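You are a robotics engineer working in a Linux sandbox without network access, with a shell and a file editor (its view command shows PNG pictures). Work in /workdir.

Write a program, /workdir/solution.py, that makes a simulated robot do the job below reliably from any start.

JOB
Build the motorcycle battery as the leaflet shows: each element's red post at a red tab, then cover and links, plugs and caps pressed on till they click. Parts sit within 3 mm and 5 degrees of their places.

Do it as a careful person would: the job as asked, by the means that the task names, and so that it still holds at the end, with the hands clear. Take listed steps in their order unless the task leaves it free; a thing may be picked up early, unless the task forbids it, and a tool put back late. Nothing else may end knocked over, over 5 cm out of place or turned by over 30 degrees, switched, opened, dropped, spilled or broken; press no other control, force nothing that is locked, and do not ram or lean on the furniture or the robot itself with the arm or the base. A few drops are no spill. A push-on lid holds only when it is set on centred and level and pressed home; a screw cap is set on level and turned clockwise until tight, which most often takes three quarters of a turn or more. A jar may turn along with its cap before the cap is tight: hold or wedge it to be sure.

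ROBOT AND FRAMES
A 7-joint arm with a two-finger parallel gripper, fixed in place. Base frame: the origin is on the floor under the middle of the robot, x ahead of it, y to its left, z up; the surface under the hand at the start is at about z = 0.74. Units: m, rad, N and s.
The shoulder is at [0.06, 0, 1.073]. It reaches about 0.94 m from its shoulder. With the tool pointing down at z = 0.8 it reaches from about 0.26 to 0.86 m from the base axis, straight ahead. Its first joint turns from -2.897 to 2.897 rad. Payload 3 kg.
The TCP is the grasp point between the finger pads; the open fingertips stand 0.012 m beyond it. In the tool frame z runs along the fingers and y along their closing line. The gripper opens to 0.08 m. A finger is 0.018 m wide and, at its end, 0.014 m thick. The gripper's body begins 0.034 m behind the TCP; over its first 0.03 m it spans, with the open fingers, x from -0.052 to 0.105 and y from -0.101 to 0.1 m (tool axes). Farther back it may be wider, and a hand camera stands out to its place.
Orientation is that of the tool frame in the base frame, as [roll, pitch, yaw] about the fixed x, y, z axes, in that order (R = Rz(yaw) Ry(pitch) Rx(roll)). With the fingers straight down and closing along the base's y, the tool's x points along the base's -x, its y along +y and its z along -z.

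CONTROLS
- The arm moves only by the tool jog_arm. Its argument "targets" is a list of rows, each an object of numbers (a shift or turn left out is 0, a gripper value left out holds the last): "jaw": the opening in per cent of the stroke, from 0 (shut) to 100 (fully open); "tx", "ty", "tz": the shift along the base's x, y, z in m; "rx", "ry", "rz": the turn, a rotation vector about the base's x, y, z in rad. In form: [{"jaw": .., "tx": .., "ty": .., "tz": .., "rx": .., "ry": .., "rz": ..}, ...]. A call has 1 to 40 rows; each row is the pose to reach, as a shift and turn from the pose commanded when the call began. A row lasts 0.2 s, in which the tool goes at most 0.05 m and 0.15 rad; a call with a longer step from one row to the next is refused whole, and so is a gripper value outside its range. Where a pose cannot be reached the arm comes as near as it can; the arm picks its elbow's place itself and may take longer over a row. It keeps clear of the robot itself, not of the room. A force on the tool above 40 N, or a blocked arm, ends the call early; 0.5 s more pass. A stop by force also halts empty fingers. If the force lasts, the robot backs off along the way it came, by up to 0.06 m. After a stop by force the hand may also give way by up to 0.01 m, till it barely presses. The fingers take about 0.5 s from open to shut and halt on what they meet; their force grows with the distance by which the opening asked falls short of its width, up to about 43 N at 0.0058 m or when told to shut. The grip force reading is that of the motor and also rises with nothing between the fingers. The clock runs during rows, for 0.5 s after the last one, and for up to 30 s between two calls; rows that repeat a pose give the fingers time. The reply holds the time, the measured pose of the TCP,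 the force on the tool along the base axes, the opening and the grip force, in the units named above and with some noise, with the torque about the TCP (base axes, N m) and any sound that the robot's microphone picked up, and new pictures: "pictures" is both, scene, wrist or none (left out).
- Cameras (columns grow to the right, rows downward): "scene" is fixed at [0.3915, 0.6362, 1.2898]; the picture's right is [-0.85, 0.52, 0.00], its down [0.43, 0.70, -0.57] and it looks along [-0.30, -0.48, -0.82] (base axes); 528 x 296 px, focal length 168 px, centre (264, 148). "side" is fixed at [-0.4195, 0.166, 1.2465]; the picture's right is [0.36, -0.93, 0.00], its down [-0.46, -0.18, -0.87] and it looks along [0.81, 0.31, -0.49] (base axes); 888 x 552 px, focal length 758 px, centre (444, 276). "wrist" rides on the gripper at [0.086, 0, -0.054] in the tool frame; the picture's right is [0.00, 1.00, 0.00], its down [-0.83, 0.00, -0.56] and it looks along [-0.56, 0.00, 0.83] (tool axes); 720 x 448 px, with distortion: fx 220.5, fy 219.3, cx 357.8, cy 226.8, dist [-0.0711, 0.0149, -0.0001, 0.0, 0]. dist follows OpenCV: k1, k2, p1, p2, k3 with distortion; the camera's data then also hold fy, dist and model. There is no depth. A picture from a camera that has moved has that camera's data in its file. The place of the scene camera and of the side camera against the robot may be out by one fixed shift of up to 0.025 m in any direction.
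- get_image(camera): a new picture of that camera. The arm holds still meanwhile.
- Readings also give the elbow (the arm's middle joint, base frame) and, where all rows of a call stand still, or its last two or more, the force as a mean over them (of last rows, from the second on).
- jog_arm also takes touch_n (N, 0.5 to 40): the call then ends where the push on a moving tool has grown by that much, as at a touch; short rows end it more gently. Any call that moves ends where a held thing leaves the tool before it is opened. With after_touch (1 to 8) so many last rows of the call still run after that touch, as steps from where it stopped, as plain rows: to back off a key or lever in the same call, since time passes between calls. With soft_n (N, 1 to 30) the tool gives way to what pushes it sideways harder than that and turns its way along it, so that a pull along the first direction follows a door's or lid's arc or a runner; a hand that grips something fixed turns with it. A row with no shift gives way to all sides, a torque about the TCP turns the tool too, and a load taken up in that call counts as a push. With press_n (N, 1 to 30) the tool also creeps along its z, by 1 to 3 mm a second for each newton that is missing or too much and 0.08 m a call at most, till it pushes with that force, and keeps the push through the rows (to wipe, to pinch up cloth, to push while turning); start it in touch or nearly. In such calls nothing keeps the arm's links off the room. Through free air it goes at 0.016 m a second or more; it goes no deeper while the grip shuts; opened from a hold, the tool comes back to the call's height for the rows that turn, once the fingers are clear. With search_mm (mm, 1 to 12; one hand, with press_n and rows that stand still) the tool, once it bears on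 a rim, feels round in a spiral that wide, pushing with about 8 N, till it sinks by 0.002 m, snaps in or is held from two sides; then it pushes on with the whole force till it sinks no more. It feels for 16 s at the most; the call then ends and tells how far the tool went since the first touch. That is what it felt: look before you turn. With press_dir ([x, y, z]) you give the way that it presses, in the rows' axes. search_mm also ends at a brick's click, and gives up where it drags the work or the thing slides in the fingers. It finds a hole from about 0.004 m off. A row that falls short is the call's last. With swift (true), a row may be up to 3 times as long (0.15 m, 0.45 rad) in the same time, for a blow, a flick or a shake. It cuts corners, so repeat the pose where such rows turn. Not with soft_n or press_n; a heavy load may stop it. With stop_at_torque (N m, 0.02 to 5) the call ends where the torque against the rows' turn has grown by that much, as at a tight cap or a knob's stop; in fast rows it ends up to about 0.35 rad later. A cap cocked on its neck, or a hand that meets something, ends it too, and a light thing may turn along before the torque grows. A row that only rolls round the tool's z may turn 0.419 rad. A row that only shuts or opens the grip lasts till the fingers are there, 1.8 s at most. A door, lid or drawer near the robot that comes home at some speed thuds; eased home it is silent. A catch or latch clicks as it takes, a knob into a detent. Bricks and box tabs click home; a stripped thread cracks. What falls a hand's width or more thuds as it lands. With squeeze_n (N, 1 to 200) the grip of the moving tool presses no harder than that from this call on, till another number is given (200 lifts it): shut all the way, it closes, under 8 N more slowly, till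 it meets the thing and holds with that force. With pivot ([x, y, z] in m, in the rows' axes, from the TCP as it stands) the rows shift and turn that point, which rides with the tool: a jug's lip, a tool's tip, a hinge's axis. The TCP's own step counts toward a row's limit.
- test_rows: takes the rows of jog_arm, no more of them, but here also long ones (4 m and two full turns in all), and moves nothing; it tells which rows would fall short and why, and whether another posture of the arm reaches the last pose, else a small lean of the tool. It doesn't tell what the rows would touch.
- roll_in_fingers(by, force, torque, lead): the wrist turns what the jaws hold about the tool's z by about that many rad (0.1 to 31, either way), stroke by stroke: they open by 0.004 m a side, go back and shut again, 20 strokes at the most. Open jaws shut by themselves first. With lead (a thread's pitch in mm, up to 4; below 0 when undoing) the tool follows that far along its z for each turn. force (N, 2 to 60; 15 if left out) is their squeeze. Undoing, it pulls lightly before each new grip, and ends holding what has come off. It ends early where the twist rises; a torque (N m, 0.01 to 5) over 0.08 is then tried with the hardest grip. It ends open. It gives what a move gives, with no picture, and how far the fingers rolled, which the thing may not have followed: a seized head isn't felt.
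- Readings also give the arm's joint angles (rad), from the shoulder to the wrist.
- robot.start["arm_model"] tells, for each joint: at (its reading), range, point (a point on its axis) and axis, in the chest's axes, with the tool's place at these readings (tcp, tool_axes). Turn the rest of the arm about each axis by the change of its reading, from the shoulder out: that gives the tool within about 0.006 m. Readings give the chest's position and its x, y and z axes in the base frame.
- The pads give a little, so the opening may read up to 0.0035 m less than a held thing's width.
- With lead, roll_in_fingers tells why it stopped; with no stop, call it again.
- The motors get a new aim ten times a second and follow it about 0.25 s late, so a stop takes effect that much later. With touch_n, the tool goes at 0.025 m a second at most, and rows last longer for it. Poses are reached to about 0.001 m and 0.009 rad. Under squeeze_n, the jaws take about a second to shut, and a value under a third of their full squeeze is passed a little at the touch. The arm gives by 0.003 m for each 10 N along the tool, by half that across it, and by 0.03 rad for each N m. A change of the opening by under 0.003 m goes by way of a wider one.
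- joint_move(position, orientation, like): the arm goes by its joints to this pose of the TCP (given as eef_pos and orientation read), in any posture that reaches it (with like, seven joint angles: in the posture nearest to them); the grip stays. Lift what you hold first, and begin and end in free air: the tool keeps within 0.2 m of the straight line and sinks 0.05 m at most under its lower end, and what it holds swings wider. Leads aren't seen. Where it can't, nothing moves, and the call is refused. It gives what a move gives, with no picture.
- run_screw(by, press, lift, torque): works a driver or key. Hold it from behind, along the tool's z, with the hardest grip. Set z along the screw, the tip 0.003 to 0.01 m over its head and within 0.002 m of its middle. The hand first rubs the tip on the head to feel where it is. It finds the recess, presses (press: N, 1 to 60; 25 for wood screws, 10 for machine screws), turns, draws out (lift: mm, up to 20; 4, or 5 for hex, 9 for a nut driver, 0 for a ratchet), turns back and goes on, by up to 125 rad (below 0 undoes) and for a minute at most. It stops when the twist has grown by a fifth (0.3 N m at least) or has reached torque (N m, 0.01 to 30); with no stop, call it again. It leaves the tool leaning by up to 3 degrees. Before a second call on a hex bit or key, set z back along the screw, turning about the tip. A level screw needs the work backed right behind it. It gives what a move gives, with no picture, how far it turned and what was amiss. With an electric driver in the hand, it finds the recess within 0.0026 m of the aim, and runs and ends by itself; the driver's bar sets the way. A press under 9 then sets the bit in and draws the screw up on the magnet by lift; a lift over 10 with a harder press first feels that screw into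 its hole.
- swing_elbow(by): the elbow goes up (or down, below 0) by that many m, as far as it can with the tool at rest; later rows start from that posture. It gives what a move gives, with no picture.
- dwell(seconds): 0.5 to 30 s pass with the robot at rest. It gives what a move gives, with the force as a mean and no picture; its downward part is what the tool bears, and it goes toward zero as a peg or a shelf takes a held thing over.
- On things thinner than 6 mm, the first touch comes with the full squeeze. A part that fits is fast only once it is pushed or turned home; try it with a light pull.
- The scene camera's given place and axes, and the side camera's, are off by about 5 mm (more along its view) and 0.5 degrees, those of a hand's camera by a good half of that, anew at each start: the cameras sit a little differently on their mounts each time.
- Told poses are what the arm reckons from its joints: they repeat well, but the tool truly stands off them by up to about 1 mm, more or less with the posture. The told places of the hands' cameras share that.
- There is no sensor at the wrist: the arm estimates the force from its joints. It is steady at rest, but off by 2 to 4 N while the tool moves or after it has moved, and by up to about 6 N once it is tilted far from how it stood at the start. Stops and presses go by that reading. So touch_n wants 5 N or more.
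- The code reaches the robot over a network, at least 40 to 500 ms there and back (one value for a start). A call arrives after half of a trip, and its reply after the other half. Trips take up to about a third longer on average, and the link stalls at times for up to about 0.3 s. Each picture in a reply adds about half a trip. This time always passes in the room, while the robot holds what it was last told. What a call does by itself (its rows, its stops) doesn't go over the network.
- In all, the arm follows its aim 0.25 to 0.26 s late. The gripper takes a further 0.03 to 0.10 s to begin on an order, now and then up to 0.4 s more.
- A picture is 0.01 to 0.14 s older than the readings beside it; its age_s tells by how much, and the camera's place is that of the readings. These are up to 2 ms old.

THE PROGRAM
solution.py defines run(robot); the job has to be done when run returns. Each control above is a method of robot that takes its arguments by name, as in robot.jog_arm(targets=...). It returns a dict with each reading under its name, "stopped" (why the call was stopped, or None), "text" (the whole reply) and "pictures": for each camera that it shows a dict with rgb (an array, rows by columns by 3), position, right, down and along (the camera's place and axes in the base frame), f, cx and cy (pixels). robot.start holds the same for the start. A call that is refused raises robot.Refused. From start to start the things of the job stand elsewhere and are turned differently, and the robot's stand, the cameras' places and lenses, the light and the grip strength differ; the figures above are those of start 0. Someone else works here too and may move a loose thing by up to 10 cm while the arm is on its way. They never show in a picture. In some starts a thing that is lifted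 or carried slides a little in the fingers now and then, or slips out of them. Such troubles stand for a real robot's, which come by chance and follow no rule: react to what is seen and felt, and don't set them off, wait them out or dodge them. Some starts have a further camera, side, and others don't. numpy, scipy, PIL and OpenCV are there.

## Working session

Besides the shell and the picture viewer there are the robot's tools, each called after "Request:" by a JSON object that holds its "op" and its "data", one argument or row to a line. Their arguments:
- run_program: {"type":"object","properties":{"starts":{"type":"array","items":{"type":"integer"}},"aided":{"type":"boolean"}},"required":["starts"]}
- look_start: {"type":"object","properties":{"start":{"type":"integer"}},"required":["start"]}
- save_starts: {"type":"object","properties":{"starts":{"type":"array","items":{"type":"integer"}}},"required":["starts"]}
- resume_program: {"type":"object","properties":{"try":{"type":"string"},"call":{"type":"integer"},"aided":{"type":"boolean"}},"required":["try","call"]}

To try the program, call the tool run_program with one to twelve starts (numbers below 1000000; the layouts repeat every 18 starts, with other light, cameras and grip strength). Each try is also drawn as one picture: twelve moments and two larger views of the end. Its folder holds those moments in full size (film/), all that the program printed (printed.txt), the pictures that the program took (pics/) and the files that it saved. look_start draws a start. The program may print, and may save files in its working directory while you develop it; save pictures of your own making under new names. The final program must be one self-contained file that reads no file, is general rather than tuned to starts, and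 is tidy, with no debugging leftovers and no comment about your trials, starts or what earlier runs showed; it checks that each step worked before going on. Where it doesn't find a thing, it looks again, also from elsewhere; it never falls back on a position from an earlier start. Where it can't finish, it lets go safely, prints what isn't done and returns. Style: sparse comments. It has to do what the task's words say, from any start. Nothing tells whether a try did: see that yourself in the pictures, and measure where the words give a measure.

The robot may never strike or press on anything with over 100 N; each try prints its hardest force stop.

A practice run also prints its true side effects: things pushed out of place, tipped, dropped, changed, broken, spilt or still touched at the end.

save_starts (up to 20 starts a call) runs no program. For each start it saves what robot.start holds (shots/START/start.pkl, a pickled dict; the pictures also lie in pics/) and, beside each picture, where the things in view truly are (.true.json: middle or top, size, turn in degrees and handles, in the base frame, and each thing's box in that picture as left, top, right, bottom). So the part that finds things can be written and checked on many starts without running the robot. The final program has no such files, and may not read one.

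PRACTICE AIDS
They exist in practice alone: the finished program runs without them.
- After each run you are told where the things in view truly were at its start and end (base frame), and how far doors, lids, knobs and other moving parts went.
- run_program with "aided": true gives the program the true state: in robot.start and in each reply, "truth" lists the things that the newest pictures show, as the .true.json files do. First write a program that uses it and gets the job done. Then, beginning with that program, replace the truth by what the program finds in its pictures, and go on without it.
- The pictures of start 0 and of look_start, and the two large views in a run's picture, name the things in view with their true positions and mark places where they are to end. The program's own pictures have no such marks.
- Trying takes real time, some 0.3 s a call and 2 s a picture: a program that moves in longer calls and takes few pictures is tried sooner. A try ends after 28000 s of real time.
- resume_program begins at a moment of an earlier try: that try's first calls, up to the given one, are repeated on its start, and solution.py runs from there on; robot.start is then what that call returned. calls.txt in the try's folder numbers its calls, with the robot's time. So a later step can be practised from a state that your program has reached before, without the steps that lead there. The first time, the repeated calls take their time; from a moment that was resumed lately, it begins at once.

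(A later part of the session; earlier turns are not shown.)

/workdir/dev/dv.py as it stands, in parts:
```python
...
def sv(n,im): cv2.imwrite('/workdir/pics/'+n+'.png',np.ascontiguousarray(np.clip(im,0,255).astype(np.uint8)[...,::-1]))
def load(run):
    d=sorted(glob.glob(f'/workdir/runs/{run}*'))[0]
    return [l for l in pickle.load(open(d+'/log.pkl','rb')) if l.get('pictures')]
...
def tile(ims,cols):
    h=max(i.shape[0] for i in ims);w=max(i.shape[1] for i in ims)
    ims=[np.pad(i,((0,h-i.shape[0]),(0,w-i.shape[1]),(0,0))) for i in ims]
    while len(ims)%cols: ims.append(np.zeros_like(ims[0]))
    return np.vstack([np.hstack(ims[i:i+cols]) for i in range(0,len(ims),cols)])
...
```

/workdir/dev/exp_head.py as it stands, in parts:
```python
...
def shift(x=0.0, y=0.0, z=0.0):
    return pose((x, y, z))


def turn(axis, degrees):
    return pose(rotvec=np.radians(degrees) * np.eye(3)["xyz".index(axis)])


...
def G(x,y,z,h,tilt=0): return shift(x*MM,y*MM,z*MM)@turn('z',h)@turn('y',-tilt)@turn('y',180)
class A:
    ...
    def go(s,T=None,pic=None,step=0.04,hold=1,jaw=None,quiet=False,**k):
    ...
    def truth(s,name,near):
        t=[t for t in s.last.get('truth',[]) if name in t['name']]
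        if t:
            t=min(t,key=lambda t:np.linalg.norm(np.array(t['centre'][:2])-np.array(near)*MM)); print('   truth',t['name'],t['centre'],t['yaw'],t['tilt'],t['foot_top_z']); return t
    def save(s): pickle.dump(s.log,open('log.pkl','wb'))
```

```bash
cd /workdir; sed -e 's/ M \[[^]]*\]//; s/stopped in row/row/; s/the force on the tool//' runs/006_start0/printed.txt | cut -c1-150 | head -64; python3 - <<'E'
import sys; sys.path.insert(0,'dev')
from dv import *
A=pickle.load(open('runs/006_start0/log.pkl','rb'))
print([i+1 for i,l in enumerate(A) if l.get('pictures')]); print(A[84]['joint angles'],A[85]['joint angles'],A[84]['text'][-300:])
g=lambda im:255*(im/255.)**0.7
sv('a',tile([g(A[i-1]['pictures']['wrist']['rgb'][60:420,130:590]) for i in (6,14,15,80,84,103)],3))
E
```

```text
1 at [264.2 514.6 867. ] err [-0.1  0.   0. ] [-0. -0.  0.] F [1.2, -0.3, 0.8] w 0.0396 0.0  
2 at [263.8 514.8 900.1] err [-0.2 -0.2  0.1] [-2.  2.  0.] F [0.5, -0.2, -1.3] w 0.0396 0.1  
3 at [330.  514.3 899.8] err [ 0.  -0.7 -0.2] [-2.  2. -2.] F [0.6, 1.5, -1.3] w 0.0 33.1  
4 at [330.1 514.9 877.2] err [ 0.1 -0.1  7.2] [-2.  2.  0.] F [0.9, 0.7, -0.4] w 0.0 33.2 row 11:  changed by as much as was ask 
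5 at [330.3 515.8 877.1] err [ 0.2  0.9 -0.1] [ 5. -2. -1.] F [-3.8, -7.4, 30.0] w 0.0 33.5  
6 at [329.  513.8 903.7] err [ -1.   -1.2 -16.3] [-4. -2. -1.] F [0.4, 2.2, -0.9] w 0.0799 0.1  
   truth motorcycle battery cover [0.33, 0.514, 0.852] 0.0 0 [0.839, 0.865]
7 at [330.  539.3 903.7] err [  0.   -0.7 -16.3] [ 0. -5.  4.] F [0.5, 0.2, -0.5] w 0.0799 0.1  
8 at [495.6 440.9 903.9] err [ -0.   -1.1 -16.1] [-2. -2. -2.] F [-0.7, 1.3, 1.2] w 0.0323 0.0  
9 at [494.8 441.3 773.5] err [ -0.8  -0.7 -16.5] [ 3. -5. -2.] F [1.1, 0.8, -1.4] w 0.0323 0.1  
   truth cell link [0.496, 0.442, 0.751] 105.0 0 [0.74, 0.763]
10 at [495.3 441.4 752.5] err [-0.3 -0.6 -7.5] [-0.  1. -2.] F [-4.8, -4.9, 18.0] w 0.033 3.6  
11 at [496.1 442.6 752.4] err [ 0.5  0.6 -7.6] [ 2. -1. -0.] F [-1.3, -1.5, 16.1] w 0.0167 43.1  
12 at [495.  440.8 903.2] err [ -0.6  -1.2 -16.8] [ 5. -2. -0.] F [0.3, -1.0, -1.3] w 0.0167 43.0  
13 at [263.5 539.9 883.1] err [ -0.5  -1.1 -16.9] [-2. -2.  6.] F [0.8, 0.3, -0.6] w 0.0167 43.0  
14 at [263.8 540.3 877. ] err [ -0.2  -0.7 -13. ] [-6. -2. -4.] F [-1.0, -2.8, 7.6] w 0.0167 42.8  
   truth cell link [0.264, 0.54, 0.876] 0.0 0 [0.865, 0.888]
15 at [263.9 540.6 877.1] err [-0.1 -0.4 12.1] [-4. -2. -2.] F [-0.2, -0.5, 0.6] w 0.0167 42.7 row 2:  changed by as much as was aske 
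   truth cell link [0.264, 0.54, 0.876] 0.0 0 [0.865, 0.888]
16 at [263.7 540.8 876.8] err [-0.2  0.2 -0.3] [-5.  0. -2.] F [-1.2, -5.5, 23.8] w 0.0167 43.1  
17 at [263.6 540.6 877.1] err [-0.1 -0.2  0.3] [-0. -0. -0.] F [2.1, 0.0, 1.2] w 0.0238 0.1  
18 at [263.7 539.9 907.2] err [ -0.3  -1.1 -12.8] [4. 0. 5.] F [1.2, 0.0, -0.1] w 0.0238 0.0  
   truth cell link [0.264, 0.542, 0.865] 1.0 0 [0.854, 0.877]
   truth cell link [0.549, 0.481, 0.751] 80.0 0 [0.74, 0.763]
22 at [548.6 479.4 752.7] err [0.1 0.  0.2] [ 0. -0.  0.] F [2.8, 0.8, -1.4] w 0.0167 43.6  
   truth cell link [0.333, 0.541, 0.889] 0.0 0 [0.877, 0.9]
26 at [330.1 541.3 877.2] err [ 0.1  0.3 12.2] [ 2.  2. -2.] F [1.6, -1.6, 1.5] w 0.0167 42.7 row 7:  changed by as much as was aske 
   truth cell link [0.332, 0.541, 0.876] 0.0 0 [0.865, 0.888]
27 at [330.2 541.7 876.9] err [ 0.1  0.4 -0.3] [-8. -2. -2.] F [-3.4, -7.9, 25.0] w 0.0167 42.9  
   truth cell link [0.329, 0.542, 0.865] 0.0 0 [0.854, 0.877]
   truth cell link [0.592, 0.464, 0.751] -92.0 0 [0.74, 0.763]
33 at [593.8 464.1 752.4] err [ 1.8  0.1 -7.6] [4. 3. 2.] F [-1.1, -1.2, 6.0] w 0.0167 42.8  
   truth cell link [0.396, 0.541, 0.877] -180.0 1 [0.865, 0.889]
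37 at [395.8 540.6 877.2] err [-0.2 -0.4 12.2] [9. 2. 2.] F [1.8, 0.2, -1.2] w 0.0167 42.6 row 3:  changed by as much as was aske 
   truth cell link [0.396, 0.541, 0.876] -180.0 1 [0.865, 0.888]
38 at [395.8 541.3 876.9] err [ 0.   0.7 -0.3] [-9. -2.  0.] F [-2.7, -6.9, 24.3] w 0.0167 42.7  
   truth cell link [0.396, 0.542, 0.865] -180.0 0 [0.854, 0.877]
   truth cell link [0.689, 0.485, 0.751] -155.0 0 [0.74, 0.763]
44 at [688.6 484.7 752.3] err [ 0.1 -0.3 -7.7] [-0.  2. -2.] F [-0.4, -0.3, 2.1] w 0.0257 0.1 row 1:  passed its limit at 40 N (the  
   truth cell link [0.33, 0.542, 0.865] 0.0 0 [0.854, 0.877]
48 at [297.4 489.2 877.1] err [ 0.4  0.2 12.1] [-2. -0.  4.] F [0.7, -0.1, 1.3] w 0.0257 0.0 row 7:  changed by as much as was aske 
   truth cell link [0.33, 0.542, 0.865] 0.0 0 [0.854, 0.877]
49 at [297.6 489.8 876.8] err [ 0.2  0.6 -0.3] [17. -2.  2.] F [-4.1, -7.8, 24.8] w 0.0249 0.1  
   truth cell link [0.33, 0.541, 0.865] -1.0 0 [0.854, 0.877]
   truth cell link [0.707, 0.384, 0.751] -133.0 0 [0.74, 0.763]
55 at [707.  384.3 752.4] err [ 0.   0.3 -7.6] [-6. -6. -2.] F [-1.6, 1.4, 7.4] w 0.0167 43.6  
   truth cell link [0.363, 0.488, 0.878] 180.0 1 [0.866, 0.889]
59 at [362.8 488.4 877.4] err [-0.2 -0.6 12.4] [-13.   3.   1.] F [0.2, 0.0, 0.1] w 0.0167 42.7 row 3:  changed by as much as was aske 
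   truth cell link [0.363, 0.488, 0.876] 180.0 1 [0.865, 0.888]
60 at [362.8 488.7 876.9] err [ 0.   0.3 -0.5] [18. -2. -1.] F [-4.2, -9.4, 23.7] w 0.0167 42.8  
   truth cell link [0.363, 0.489, 0.865] 180.0 0 [0.854, 0.877]
63 at [131.1 344.6 917.6] err [ -0.2  -0.2 -12.4] [  2. -25.  -3.] F [-0.8, -0.9, -1.0] w 0.0359 0.1  
64 at [131.3 343.6 779.4] err [ -0.   -1.2 -12.6] [  2. -25.  -5.] F [0.4, 1.1, -0.1] w 0.0359 0.0  
65 at [131.3 345.1 753. ] err [-0.   0.3 -9. ] [  2. -23.  -5.] F [1.8, -1.9, 4.9] w 0.0356 0.0 row 5:  passed its limit at 40 N (the  
66 at [131.3 345.3 753. ] err [0.  0.2 0. ] [-0.  0. -0.] F [1.1, -0.1, -1.1] w 0.0187 42.9  
67 at [130.9 344.4 929.6] err [-0.4 -0.4 -0.4] [ 0.  0. -3.] F [1.0, 1.4, -0.1] w 0.0187 43.6  
68 at [247.5 488.7 929.5] err [ 0.  -0.3 -0.5] [ 2. -2. -2.] F [1.2, -0.1, -1.1] w 0.0187 42.7  
69 at [247.3 489.  892. ] err [-0.2  0.   0. ] [ 2.  0. -2.] F [0.0, 0.3, -0.8] w 0.0187 42.7  
70 at [247.4 489.2 868.2] err [-0.1  0.2  0.2] [ 2. -2. -2.] F [1.9, 1.2, 0.1] w 0.0187 42.8  
71 at [247.9 489.4 866.7] err [ 0.4  0.4 -1.3] [ 7. -4. -2.] F [-0.6, -5.1, 24.6] w 0.0187 43.4  {'heard': 'snap'}
72 at [248.2 490.1 866.5] err [ 0.3  0.7 -0.2] [-2.  0.  1.] F [-0.8, 0.2, -1.6] w 0.0249 0.1  
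73 at [246.9 488.2 919.2] err [ -0.6  -0.8 -10.8] [-5.  6.  5.] F [2.8, 3.0, -1.2] w 0.0249 0.1  
77 at [306.8 317.2 752.7] err [0.1 0.  0. ] [ 0. -0. -0.] F [0.8, 0.4, 0.5] w 0.0187 43.0  
81 at [412.6 488.8 868.1] err [ 0.1 -0.2  0.1] [ 0.  2. -2.] F [1.5, 0.4, 0.7] w 0.0187 43.3  
[6, 7, 9, 11, 14, 15, 18, 20, 22, 25, 26, 29, 31, 33, 36, 37, 40, 42, 44, 47, 48, 51, 53, 55, 58, 59, 62, 66, 69, 70, 73, 77, 80, 81, 84, 88, 91, 92, 95, 99, 102, 103, 106, 107]
[1.023, -0.141, 0.126, 2.693, 0.038, 0.59, 1.112] [1.005, 0.162, 0.127, 2.7, -0.051, 0.276, 1.171] : 0.0
joint angles: [1.023, -0.141, 0.126, 2.693, 0.038, 0.59, 1.112]
elbow: [0.07, 0.0358, 1.397]
joints allow a turn about the tool's z of: [0.873, -4.887]
chest position: [0.0001, -0.0001, 1.0731]
chest axes: [[1.0, 0.0, 0.0], [0.0, 1.0, 0.0], [0.0, 0.0, 1.0]]
stops so far: 4, the hardest at 40 N
```

View /workdir/pics/a.png

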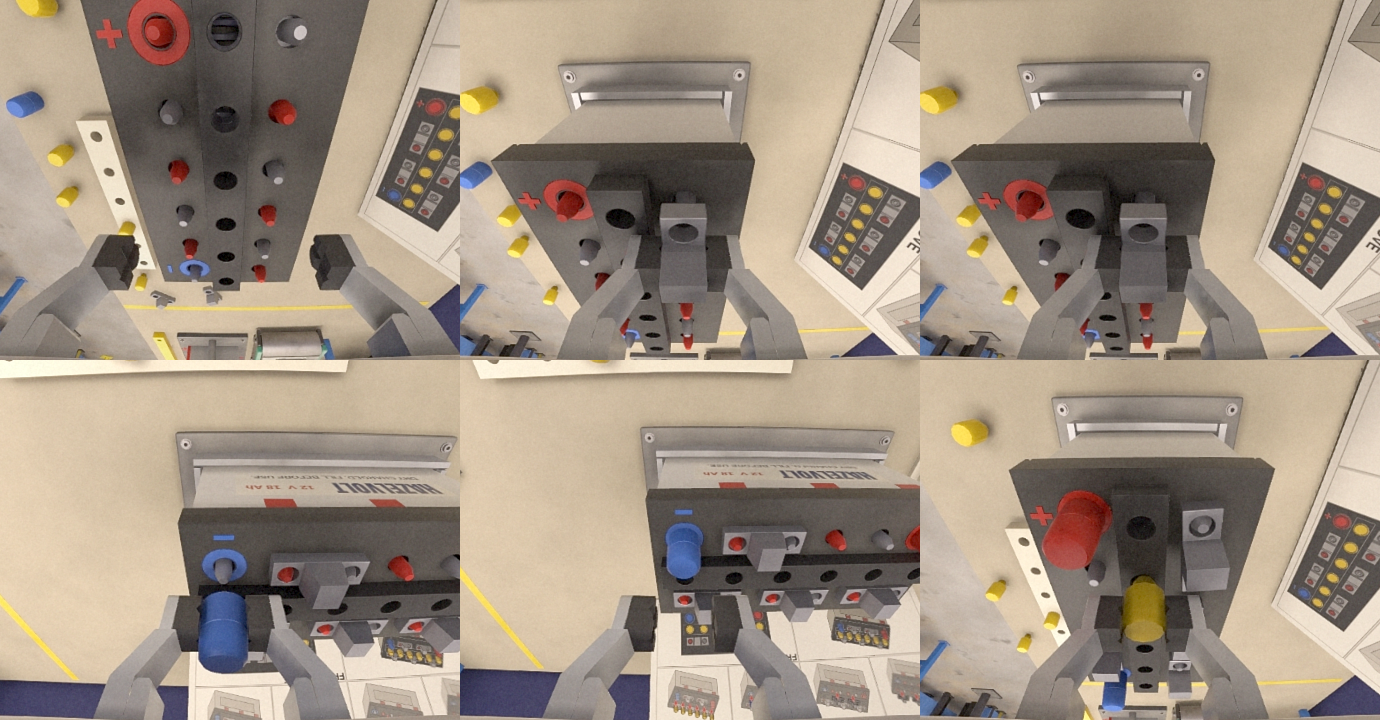

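```bash
cd /workdir
cat dev/exp_head.py > solution.py; cat >> solution.py <<'E'
def run(robot):
    a=A(robot)
    a.go(jaw=40,hold=2,quiet=True)
    a.go(G(264,515,920,0),jaw=40,quiet=True); a.cmd=a.T
    r=robot.test_rows(targets=[dict(tx=0.1),dict(tx=0.5),dict(tx=0.1,rz=1.5),dict(rz=-1.5)]); print(r)
    r=robot.test_rows(targets=[dict(tx=0.1)]); print(r)
    links=[(495.6,442,105),(549,481,80),(592,464,88),(688.5,485,25),(707,384,47)]
    for k,((x,y,h),(tx,ty)) in enumerate(zip(links,((-66,26),(0,26),(66,26),(-33,-26),(33,-26)))):
        q=True
        a.go(G(x,y,920,h),jaw=32,quiet=q)
        a.go(G(x,y,790,h),quiet=q)
        a.go(G(x,y,764.5,h),step=.01,quiet=q)
        a.go(jaw=0,hold=3,quiet=k>0)
        a.go(G(x,y,920,h),quiet=q)
        a.go(G(330+tx,515+ty,920,0),quiet=q)
        a.go(G(330+tx,515+ty,895,0),pic='wrist',quiet=q)
        a.go(G(330+tx,515+ty,865,0),step=.002,touch_n=(8,30,8,8,8)[k])
        a.go(jaw=23,hold=2,quiet=q)
        a.go(G(330+tx,515+ty,920,0),pic='wrist',quiet=q); a.truth('link',(330+tx,515+ty))
    for k,((x,y),(tx,ty),z,h,F) in enumerate((((131.3,344.8),(-82.5,-26),765,90,6),((307.4,318),(82.5,-26),765,90,12),((228,371.4),(-82.5,0),764,80,6),((362.6,334.4),(-49.5,0),764,145,9),((423.2,316.1),(-16.5,0),764,35,12))):
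        q=True
        a.go(G(x,y,930,90),jaw=36,quiet=q)
        a.go(G(x,y,z+30,90),quiet=q)
        a.go(G(x,y,z,90),step=.01,quiet=q)
        a.go(jaw=0,hold=3,quiet=q)
        a.go(G(x,y,930,90),quiet=q)
        a.go(G(330+tx,515+ty,930,h),quiet=q)
        a.go(G(330+tx,515+ty,z-740+870,h),pic='wrist',quiet=q)
        for f in (F,F+5,F+10,F+15):
            l=a.go(G(330+tx,515+ty,860,h),step=.001,touch_n=f)
            if 'heard' in l: break
        a.go(jaw=25,hold=2,quiet=q)
        a.go(G(330+tx,515+ty,930,h),pic='wrist',quiet=q)
        if k>1: a.truth('plug',(330+tx,515+ty))
    a.go(G(330,510,900,90),pic='wrist',jaw=80)
    a.save()
E
```

```text
(no output)
```

Request:
{"op": "resume_program", "data": {
  "try": "runs/005_start0",
  "call": 71,
  "aided": true
}}

```text
start 0: the program ran to its end; ended at 352 s after 107 calls; force stops 0; side effects: none; picture: runs/007_start0/film.png
truly, at the start (base frame, m): cell element middle [-0.01, 0.44, 0.801], turned 0.0 degrees; cell element middle [0.06, 0.44, 0.801], turned 0.0 degrees; cell element middle [0.13, 0.44, 0.801], turned 0.0 degrees; cell element middle [-0.01, 0.57, 0.801], turned 0.0 degrees; cell element middle [0.06, 0.57, 0.801], turned 0.0 degrees; cell element middle [0.13, 0.57, 0.801], turned 0.0 degrees; motorcycle battery cover middle [0.604, 0.588, 0.753], turned 4.0 degrees; cell link middle [0.496, 0.442, 0.751], turned 105.0 degrees; cell link middle [0.549, 0.481, 0.751], turned 80.0 degrees; cell link middle [0.592, 0.464, 0.751], turned -92.0 degrees; cell link middle [0.689, 0.485, 0.751], turned -155.0 degrees; cell link middle [0.707, 0.384, 0.751], turned -133.0 degrees; push-in vent plug middle [0.228, 0.371, 0.753], turned -81.0 degrees; push-in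 vent plug middle [0.363, 0.334, 0.753], turned -79.0 degrees; push-in vent plug middle [0.423, 0.316, 0.753], turned 56.0 degrees; push-in vent plug middle [0.478, 0.38, 0.758], turned 0.0 degrees
truly, at the end (base frame, m): cell element middle [0.346, 0.515, 0.808], turned -180.0 degrees; cell element middle [0.314, 0.515, 0.808], turned 0.0 degrees; cell element middle [0.248, 0.515, 0.808], turned 0.0 degrees; cell element middle [0.413, 0.516, 0.808], turned 180.0 degrees; cell element middle [0.281, 0.516, 0.808], turned 180.0 degrees; cell element middle [0.38, 0.515, 0.808], turned 0.0 degrees; motorcycle battery cover middle [0.33, 0.515, 0.852], turned 0.0 degrees; cell link middle [0.264, 0.542, 0.865], turned 1.0 degrees; cell link middle [0.331, 0.542, 0.865], turned 0.0 degrees; cell link middle [0.397, 0.541, 0.865], turned -179.0 degrees; cell link middle [0.298, 0.489, 0.865], turned 180.0 degrees; cell link middle [0.364, 0.489, 0.865], turned -180.0 degrees; push-in vent plug middle [0.248, 0.515, 0.87], turned -90.0 degrees; push-in vent plug middle [0.281, 0.515, 0.87], turned -24.0 degrees; push-in vent plug middle [0.314, 0.515, 0.87], turned 1.0 degrees; push-in vent plug middle [0.478, 0.38, 0.758], turned 0.0 degrees
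] -1.0 0 [0.854, 0.877]
30 at [396.2 540.8 878.1] err [ 0.2 -0.2 13.1] [ 1.  2. -2.] F [0.3, -0.7, 1.3] M [0.11, 0.14, -0.06] w 0.0165 42.9 stopped in row 12: the force on the tool changed by as much as was ask 
   truth cell link [0.397, 0.541, 0.865] -180.0 0 [0.854, 0.877]
40 at [297.1 489.  878.4] err [ 0.1  0.  13.4] [-4. -2. -1.] F [1.6, -0.9, 0.1] M [0.18, 0.23, 0.07] w 0.0165 42.9 stopped in row 13: the force on the tool changed by as much as was ask 
   truth cell link [0.298, 0.489, 0.865] -180.0 0 [0.854, 0.877]
50 at [362.8 489.6 878.6] err [-0.2  0.6 13.6] [2. 4. 7.] F [0.7, 0.8, -0.4] M [-0.12, 0.1, 0.0] w 0.0165 42.6 stopped in row 12: the force on the tool changed by as much as was ask 
   truth cell link [0.363, 0.489, 0.865] -180.0 0 [0.854, 0.877]
60 at [247.7 488.5 880.1] err [ 0.2 -0.5 20.1] [ 4. -2. -5.] F [0.2, 1.1, -0.5] M [-0.09, 0.12, -0.05] w 0.0183 42.9 stopped in row 19: the force on the tool changed by as much as was ask 
61 at [247.3 488.4 879. ] err [-0.2 -0.6 19. ] [ 4. -4. -5.] F [0.6, -0.7, 0.3] M [-0.1, 0.0, -0.01] w 0.0183 43.3 stopped in row 7: the force on the tool changed by as much as was aske {'heard': 'snap'}
71 at [412.4 488.7 879.2] err [-0.1 -0.3 19.2] [-2.  2.  4.] F [0.3, 1.5, -2.6] M [0.03, 0.07, 0.22] w 0.0183 43.3 stopped in row 23: the force on the tool changed by as much as was ask {'heard': 'snap'}
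81 at [247.8 514.9 881.7] err [ 0.3 -0.1 21.7] [3. 3. 0.] F [0.7, 0.4, 0.4] M [-0.01, 0.2, 0.19] w 0.0178 43.6 stopped in row 18: the force on the tool changed by as much as was ask 
82 at [247.4 514.8 880.3] err [-0.1 -0.2 20.3] [0. 2. 0.] F [0.4, -0.1, 0.2] M [-0.09, 0.04, -0.08] w 0.0178 43.6 stopped in row 8: the force on the tool changed by as much as was aske {'heard': 'snap'}
   truth push-in vent plug [0.248, 0.515, 0.87] -90.0 0 [0.856, 0.883]
92 at [280.7 515.1 879.8] err [ 0.2  0.1 19.8] [-3. -0. -6.] F [-1.3, -0.5, -1.6] M [0.04, -0.31, 0.13] w 0.0178 42.8 stopped in row 20: the force on the tool changed by as much as was ask {'heard': 'snap'}
   truth push-in vent plug [0.281, 0.515, 0.87] -24.0 0 [0.856, 0.883]
102 at [312.9 515.  880.9] err [-0.6  0.  20.9] [-3. -2.  9.] F [-0.2, 0.1, 1.2] M [0.05, -0.23, 0.02] w 0.0178 43.1 stopped in row 20: the force on the tool changed by as much as was ask {'heard': 'snap'}
   truth push-in vent plug [0.314, 0.515, 0.87] 1.0 0 [0.856, 0.883]
105 at [330.7 509.9 900.1] err [ 0.7 -0.1  0.1] [-1. -2. -7.] F [1.0, 0.3, -0.1] M [0.0, 0.13, 0.15] w 0.0801 0.1
```

```bash
cd /workdir; sed -e 's/ M \[[^]]*\]//; s/stopped in row/row/; s/the force on the tool//' runs/007_start0/printed.txt | cut -c1-900 | head -3
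```

```text
{'stopped': None, 'text': 'would fall short: row 2, 3 (row 2: the arm is stretched; short by 0.084 m and 0.0 rad; another posture of the arm reaches the last pose)', 'would fall short': 'row 2, 3 (row 2: the arm is stretched; short by 0.084 m and 0.0 rad; another posture of the arm reaches the last pose)', 'truth': [{'name': 'cell element', 'centre': [0.346, 0.515, 0.808], 'size': [0.028, 0.093, 0.113], 'yaw': -180.0, 'tilt': 0, 'foot_top_z': [0.752, 0.865]}, {'name': 'cell element', 'centre': [0.314, 0.515, 0.808], 'size': [0.028, 0.093, 0.113], 'yaw': 0.0, 'tilt': 0, 'foot_top_z': [0.752, 0.865]}, {'name': 'cell element', 'centre': [0.248, 0.515, 0.808], 'size': [0.028, 0.093, 0.113], 'yaw': 0.0, 'tilt': 0, 'foot_top_z': [0.752, 0.865]}, {'name': 'cell element', 'centre': [0.413, 0.516, 0.808], 'size': [0.028, 0.093, 0.113], 'yaw': 180.0, 'tilt': 0, 'foot_top_z': [0.752, 0.865]}, {'nam
{'stopped': None, 'text': 'every row is in reach', 'every row is in reach': '', 'truth': [{'name': 'cell element', 'centre': [0.346, 0.515, 0.808], 'size': [0.028, 0.093, 0.113], 'yaw': -180.0, 'tilt': 0, 'foot_top_z': [0.752, 0.865]}, {'name': 'cell element', 'centre': [0.314, 0.515, 0.808], 'size': [0.028, 0.093, 0.113], 'yaw': 0.0, 'tilt': 0, 'foot_top_z': [0.752, 0.865]}, {'name': 'cell element', 'centre': [0.248, 0.515, 0.808], 'size': [0.028, 0.093, 0.113], 'yaw': 0.0, 'tilt': 0, 'foot_top_z': [0.752, 0.865]}, {'name': 'cell element', 'centre': [0.413, 0.516, 0.808], 'size': [0.028, 0.093, 0.113], 'yaw': 180.0, 'tilt': 0, 'foot_top_z': [0.752, 0.865]}, {'name': 'cell element', 'centre': [0.28, 0.516, 0.808], 'size': [0.028, 0.093, 0.113], 'yaw': 180.0, 'tilt': 0, 'foot_top_z': [0.752, 0.865]}, {'name': 'cell element', 'centre': [0.38, 0.515, 0.808], 'size': [0.028, 0.093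, 0.113], '
6 at [495.5 442.6 764.5] err [-0.1  0.6 -0. ] [3. 4. 2.] F [0.0, 1.2, -1.2] w 0.0165 42.9  
```

```bash
cd /workdir
cat dev/exp_head.py > solution.py; cat >> solution.py <<'E'
def run(robot):
    a=A(robot)
    el=[t for t in robot.start['truth'] if t['name']=='cell element']
    if len(el)<6:
        a.go(pic='both',quiet=True); el=[t for t in a.last['truth'] if t['name']=='cell element']
    print(len(el))
    c=np.mean([t['centre'] for t in el],0); yaw=el[0]['yaw']
    B=shift(c[0],c[1],0)@turn('z',yaw)@shift(.27,.01)
    pickle.dump(B,open('B.pkl','wb'))
    q=dict(quiet=True)
    a.go(shift(z=1.1-a.cmd[2,3])@a.cmd,**q)
    a.go(B@G(0,0,1100,60),pic='wrist',**q)
    a.go(B@G(10,0,950,10),pic='wrist',**q)
    a.go(B@G(0,20,900,90),pic='wrist',**q)
    a.go(B@G(0,0,960,90,-20),pic='wrist',**q)
    a.go(B@G(-10,0,920,180),pic='wrist',**q)
    a.go(B@G(-270,0,950,180),pic='wrist',**q)
    a.go(B@G(-50,-50,980,90),pic='wrist',**q)
    a.go(B@G(130,-50,980,90),pic='wrist',**q)
    a.go(B@G(270,-30,960,30,15),pic='wrist')
    a.save()
E
```

```text
(no output)
```

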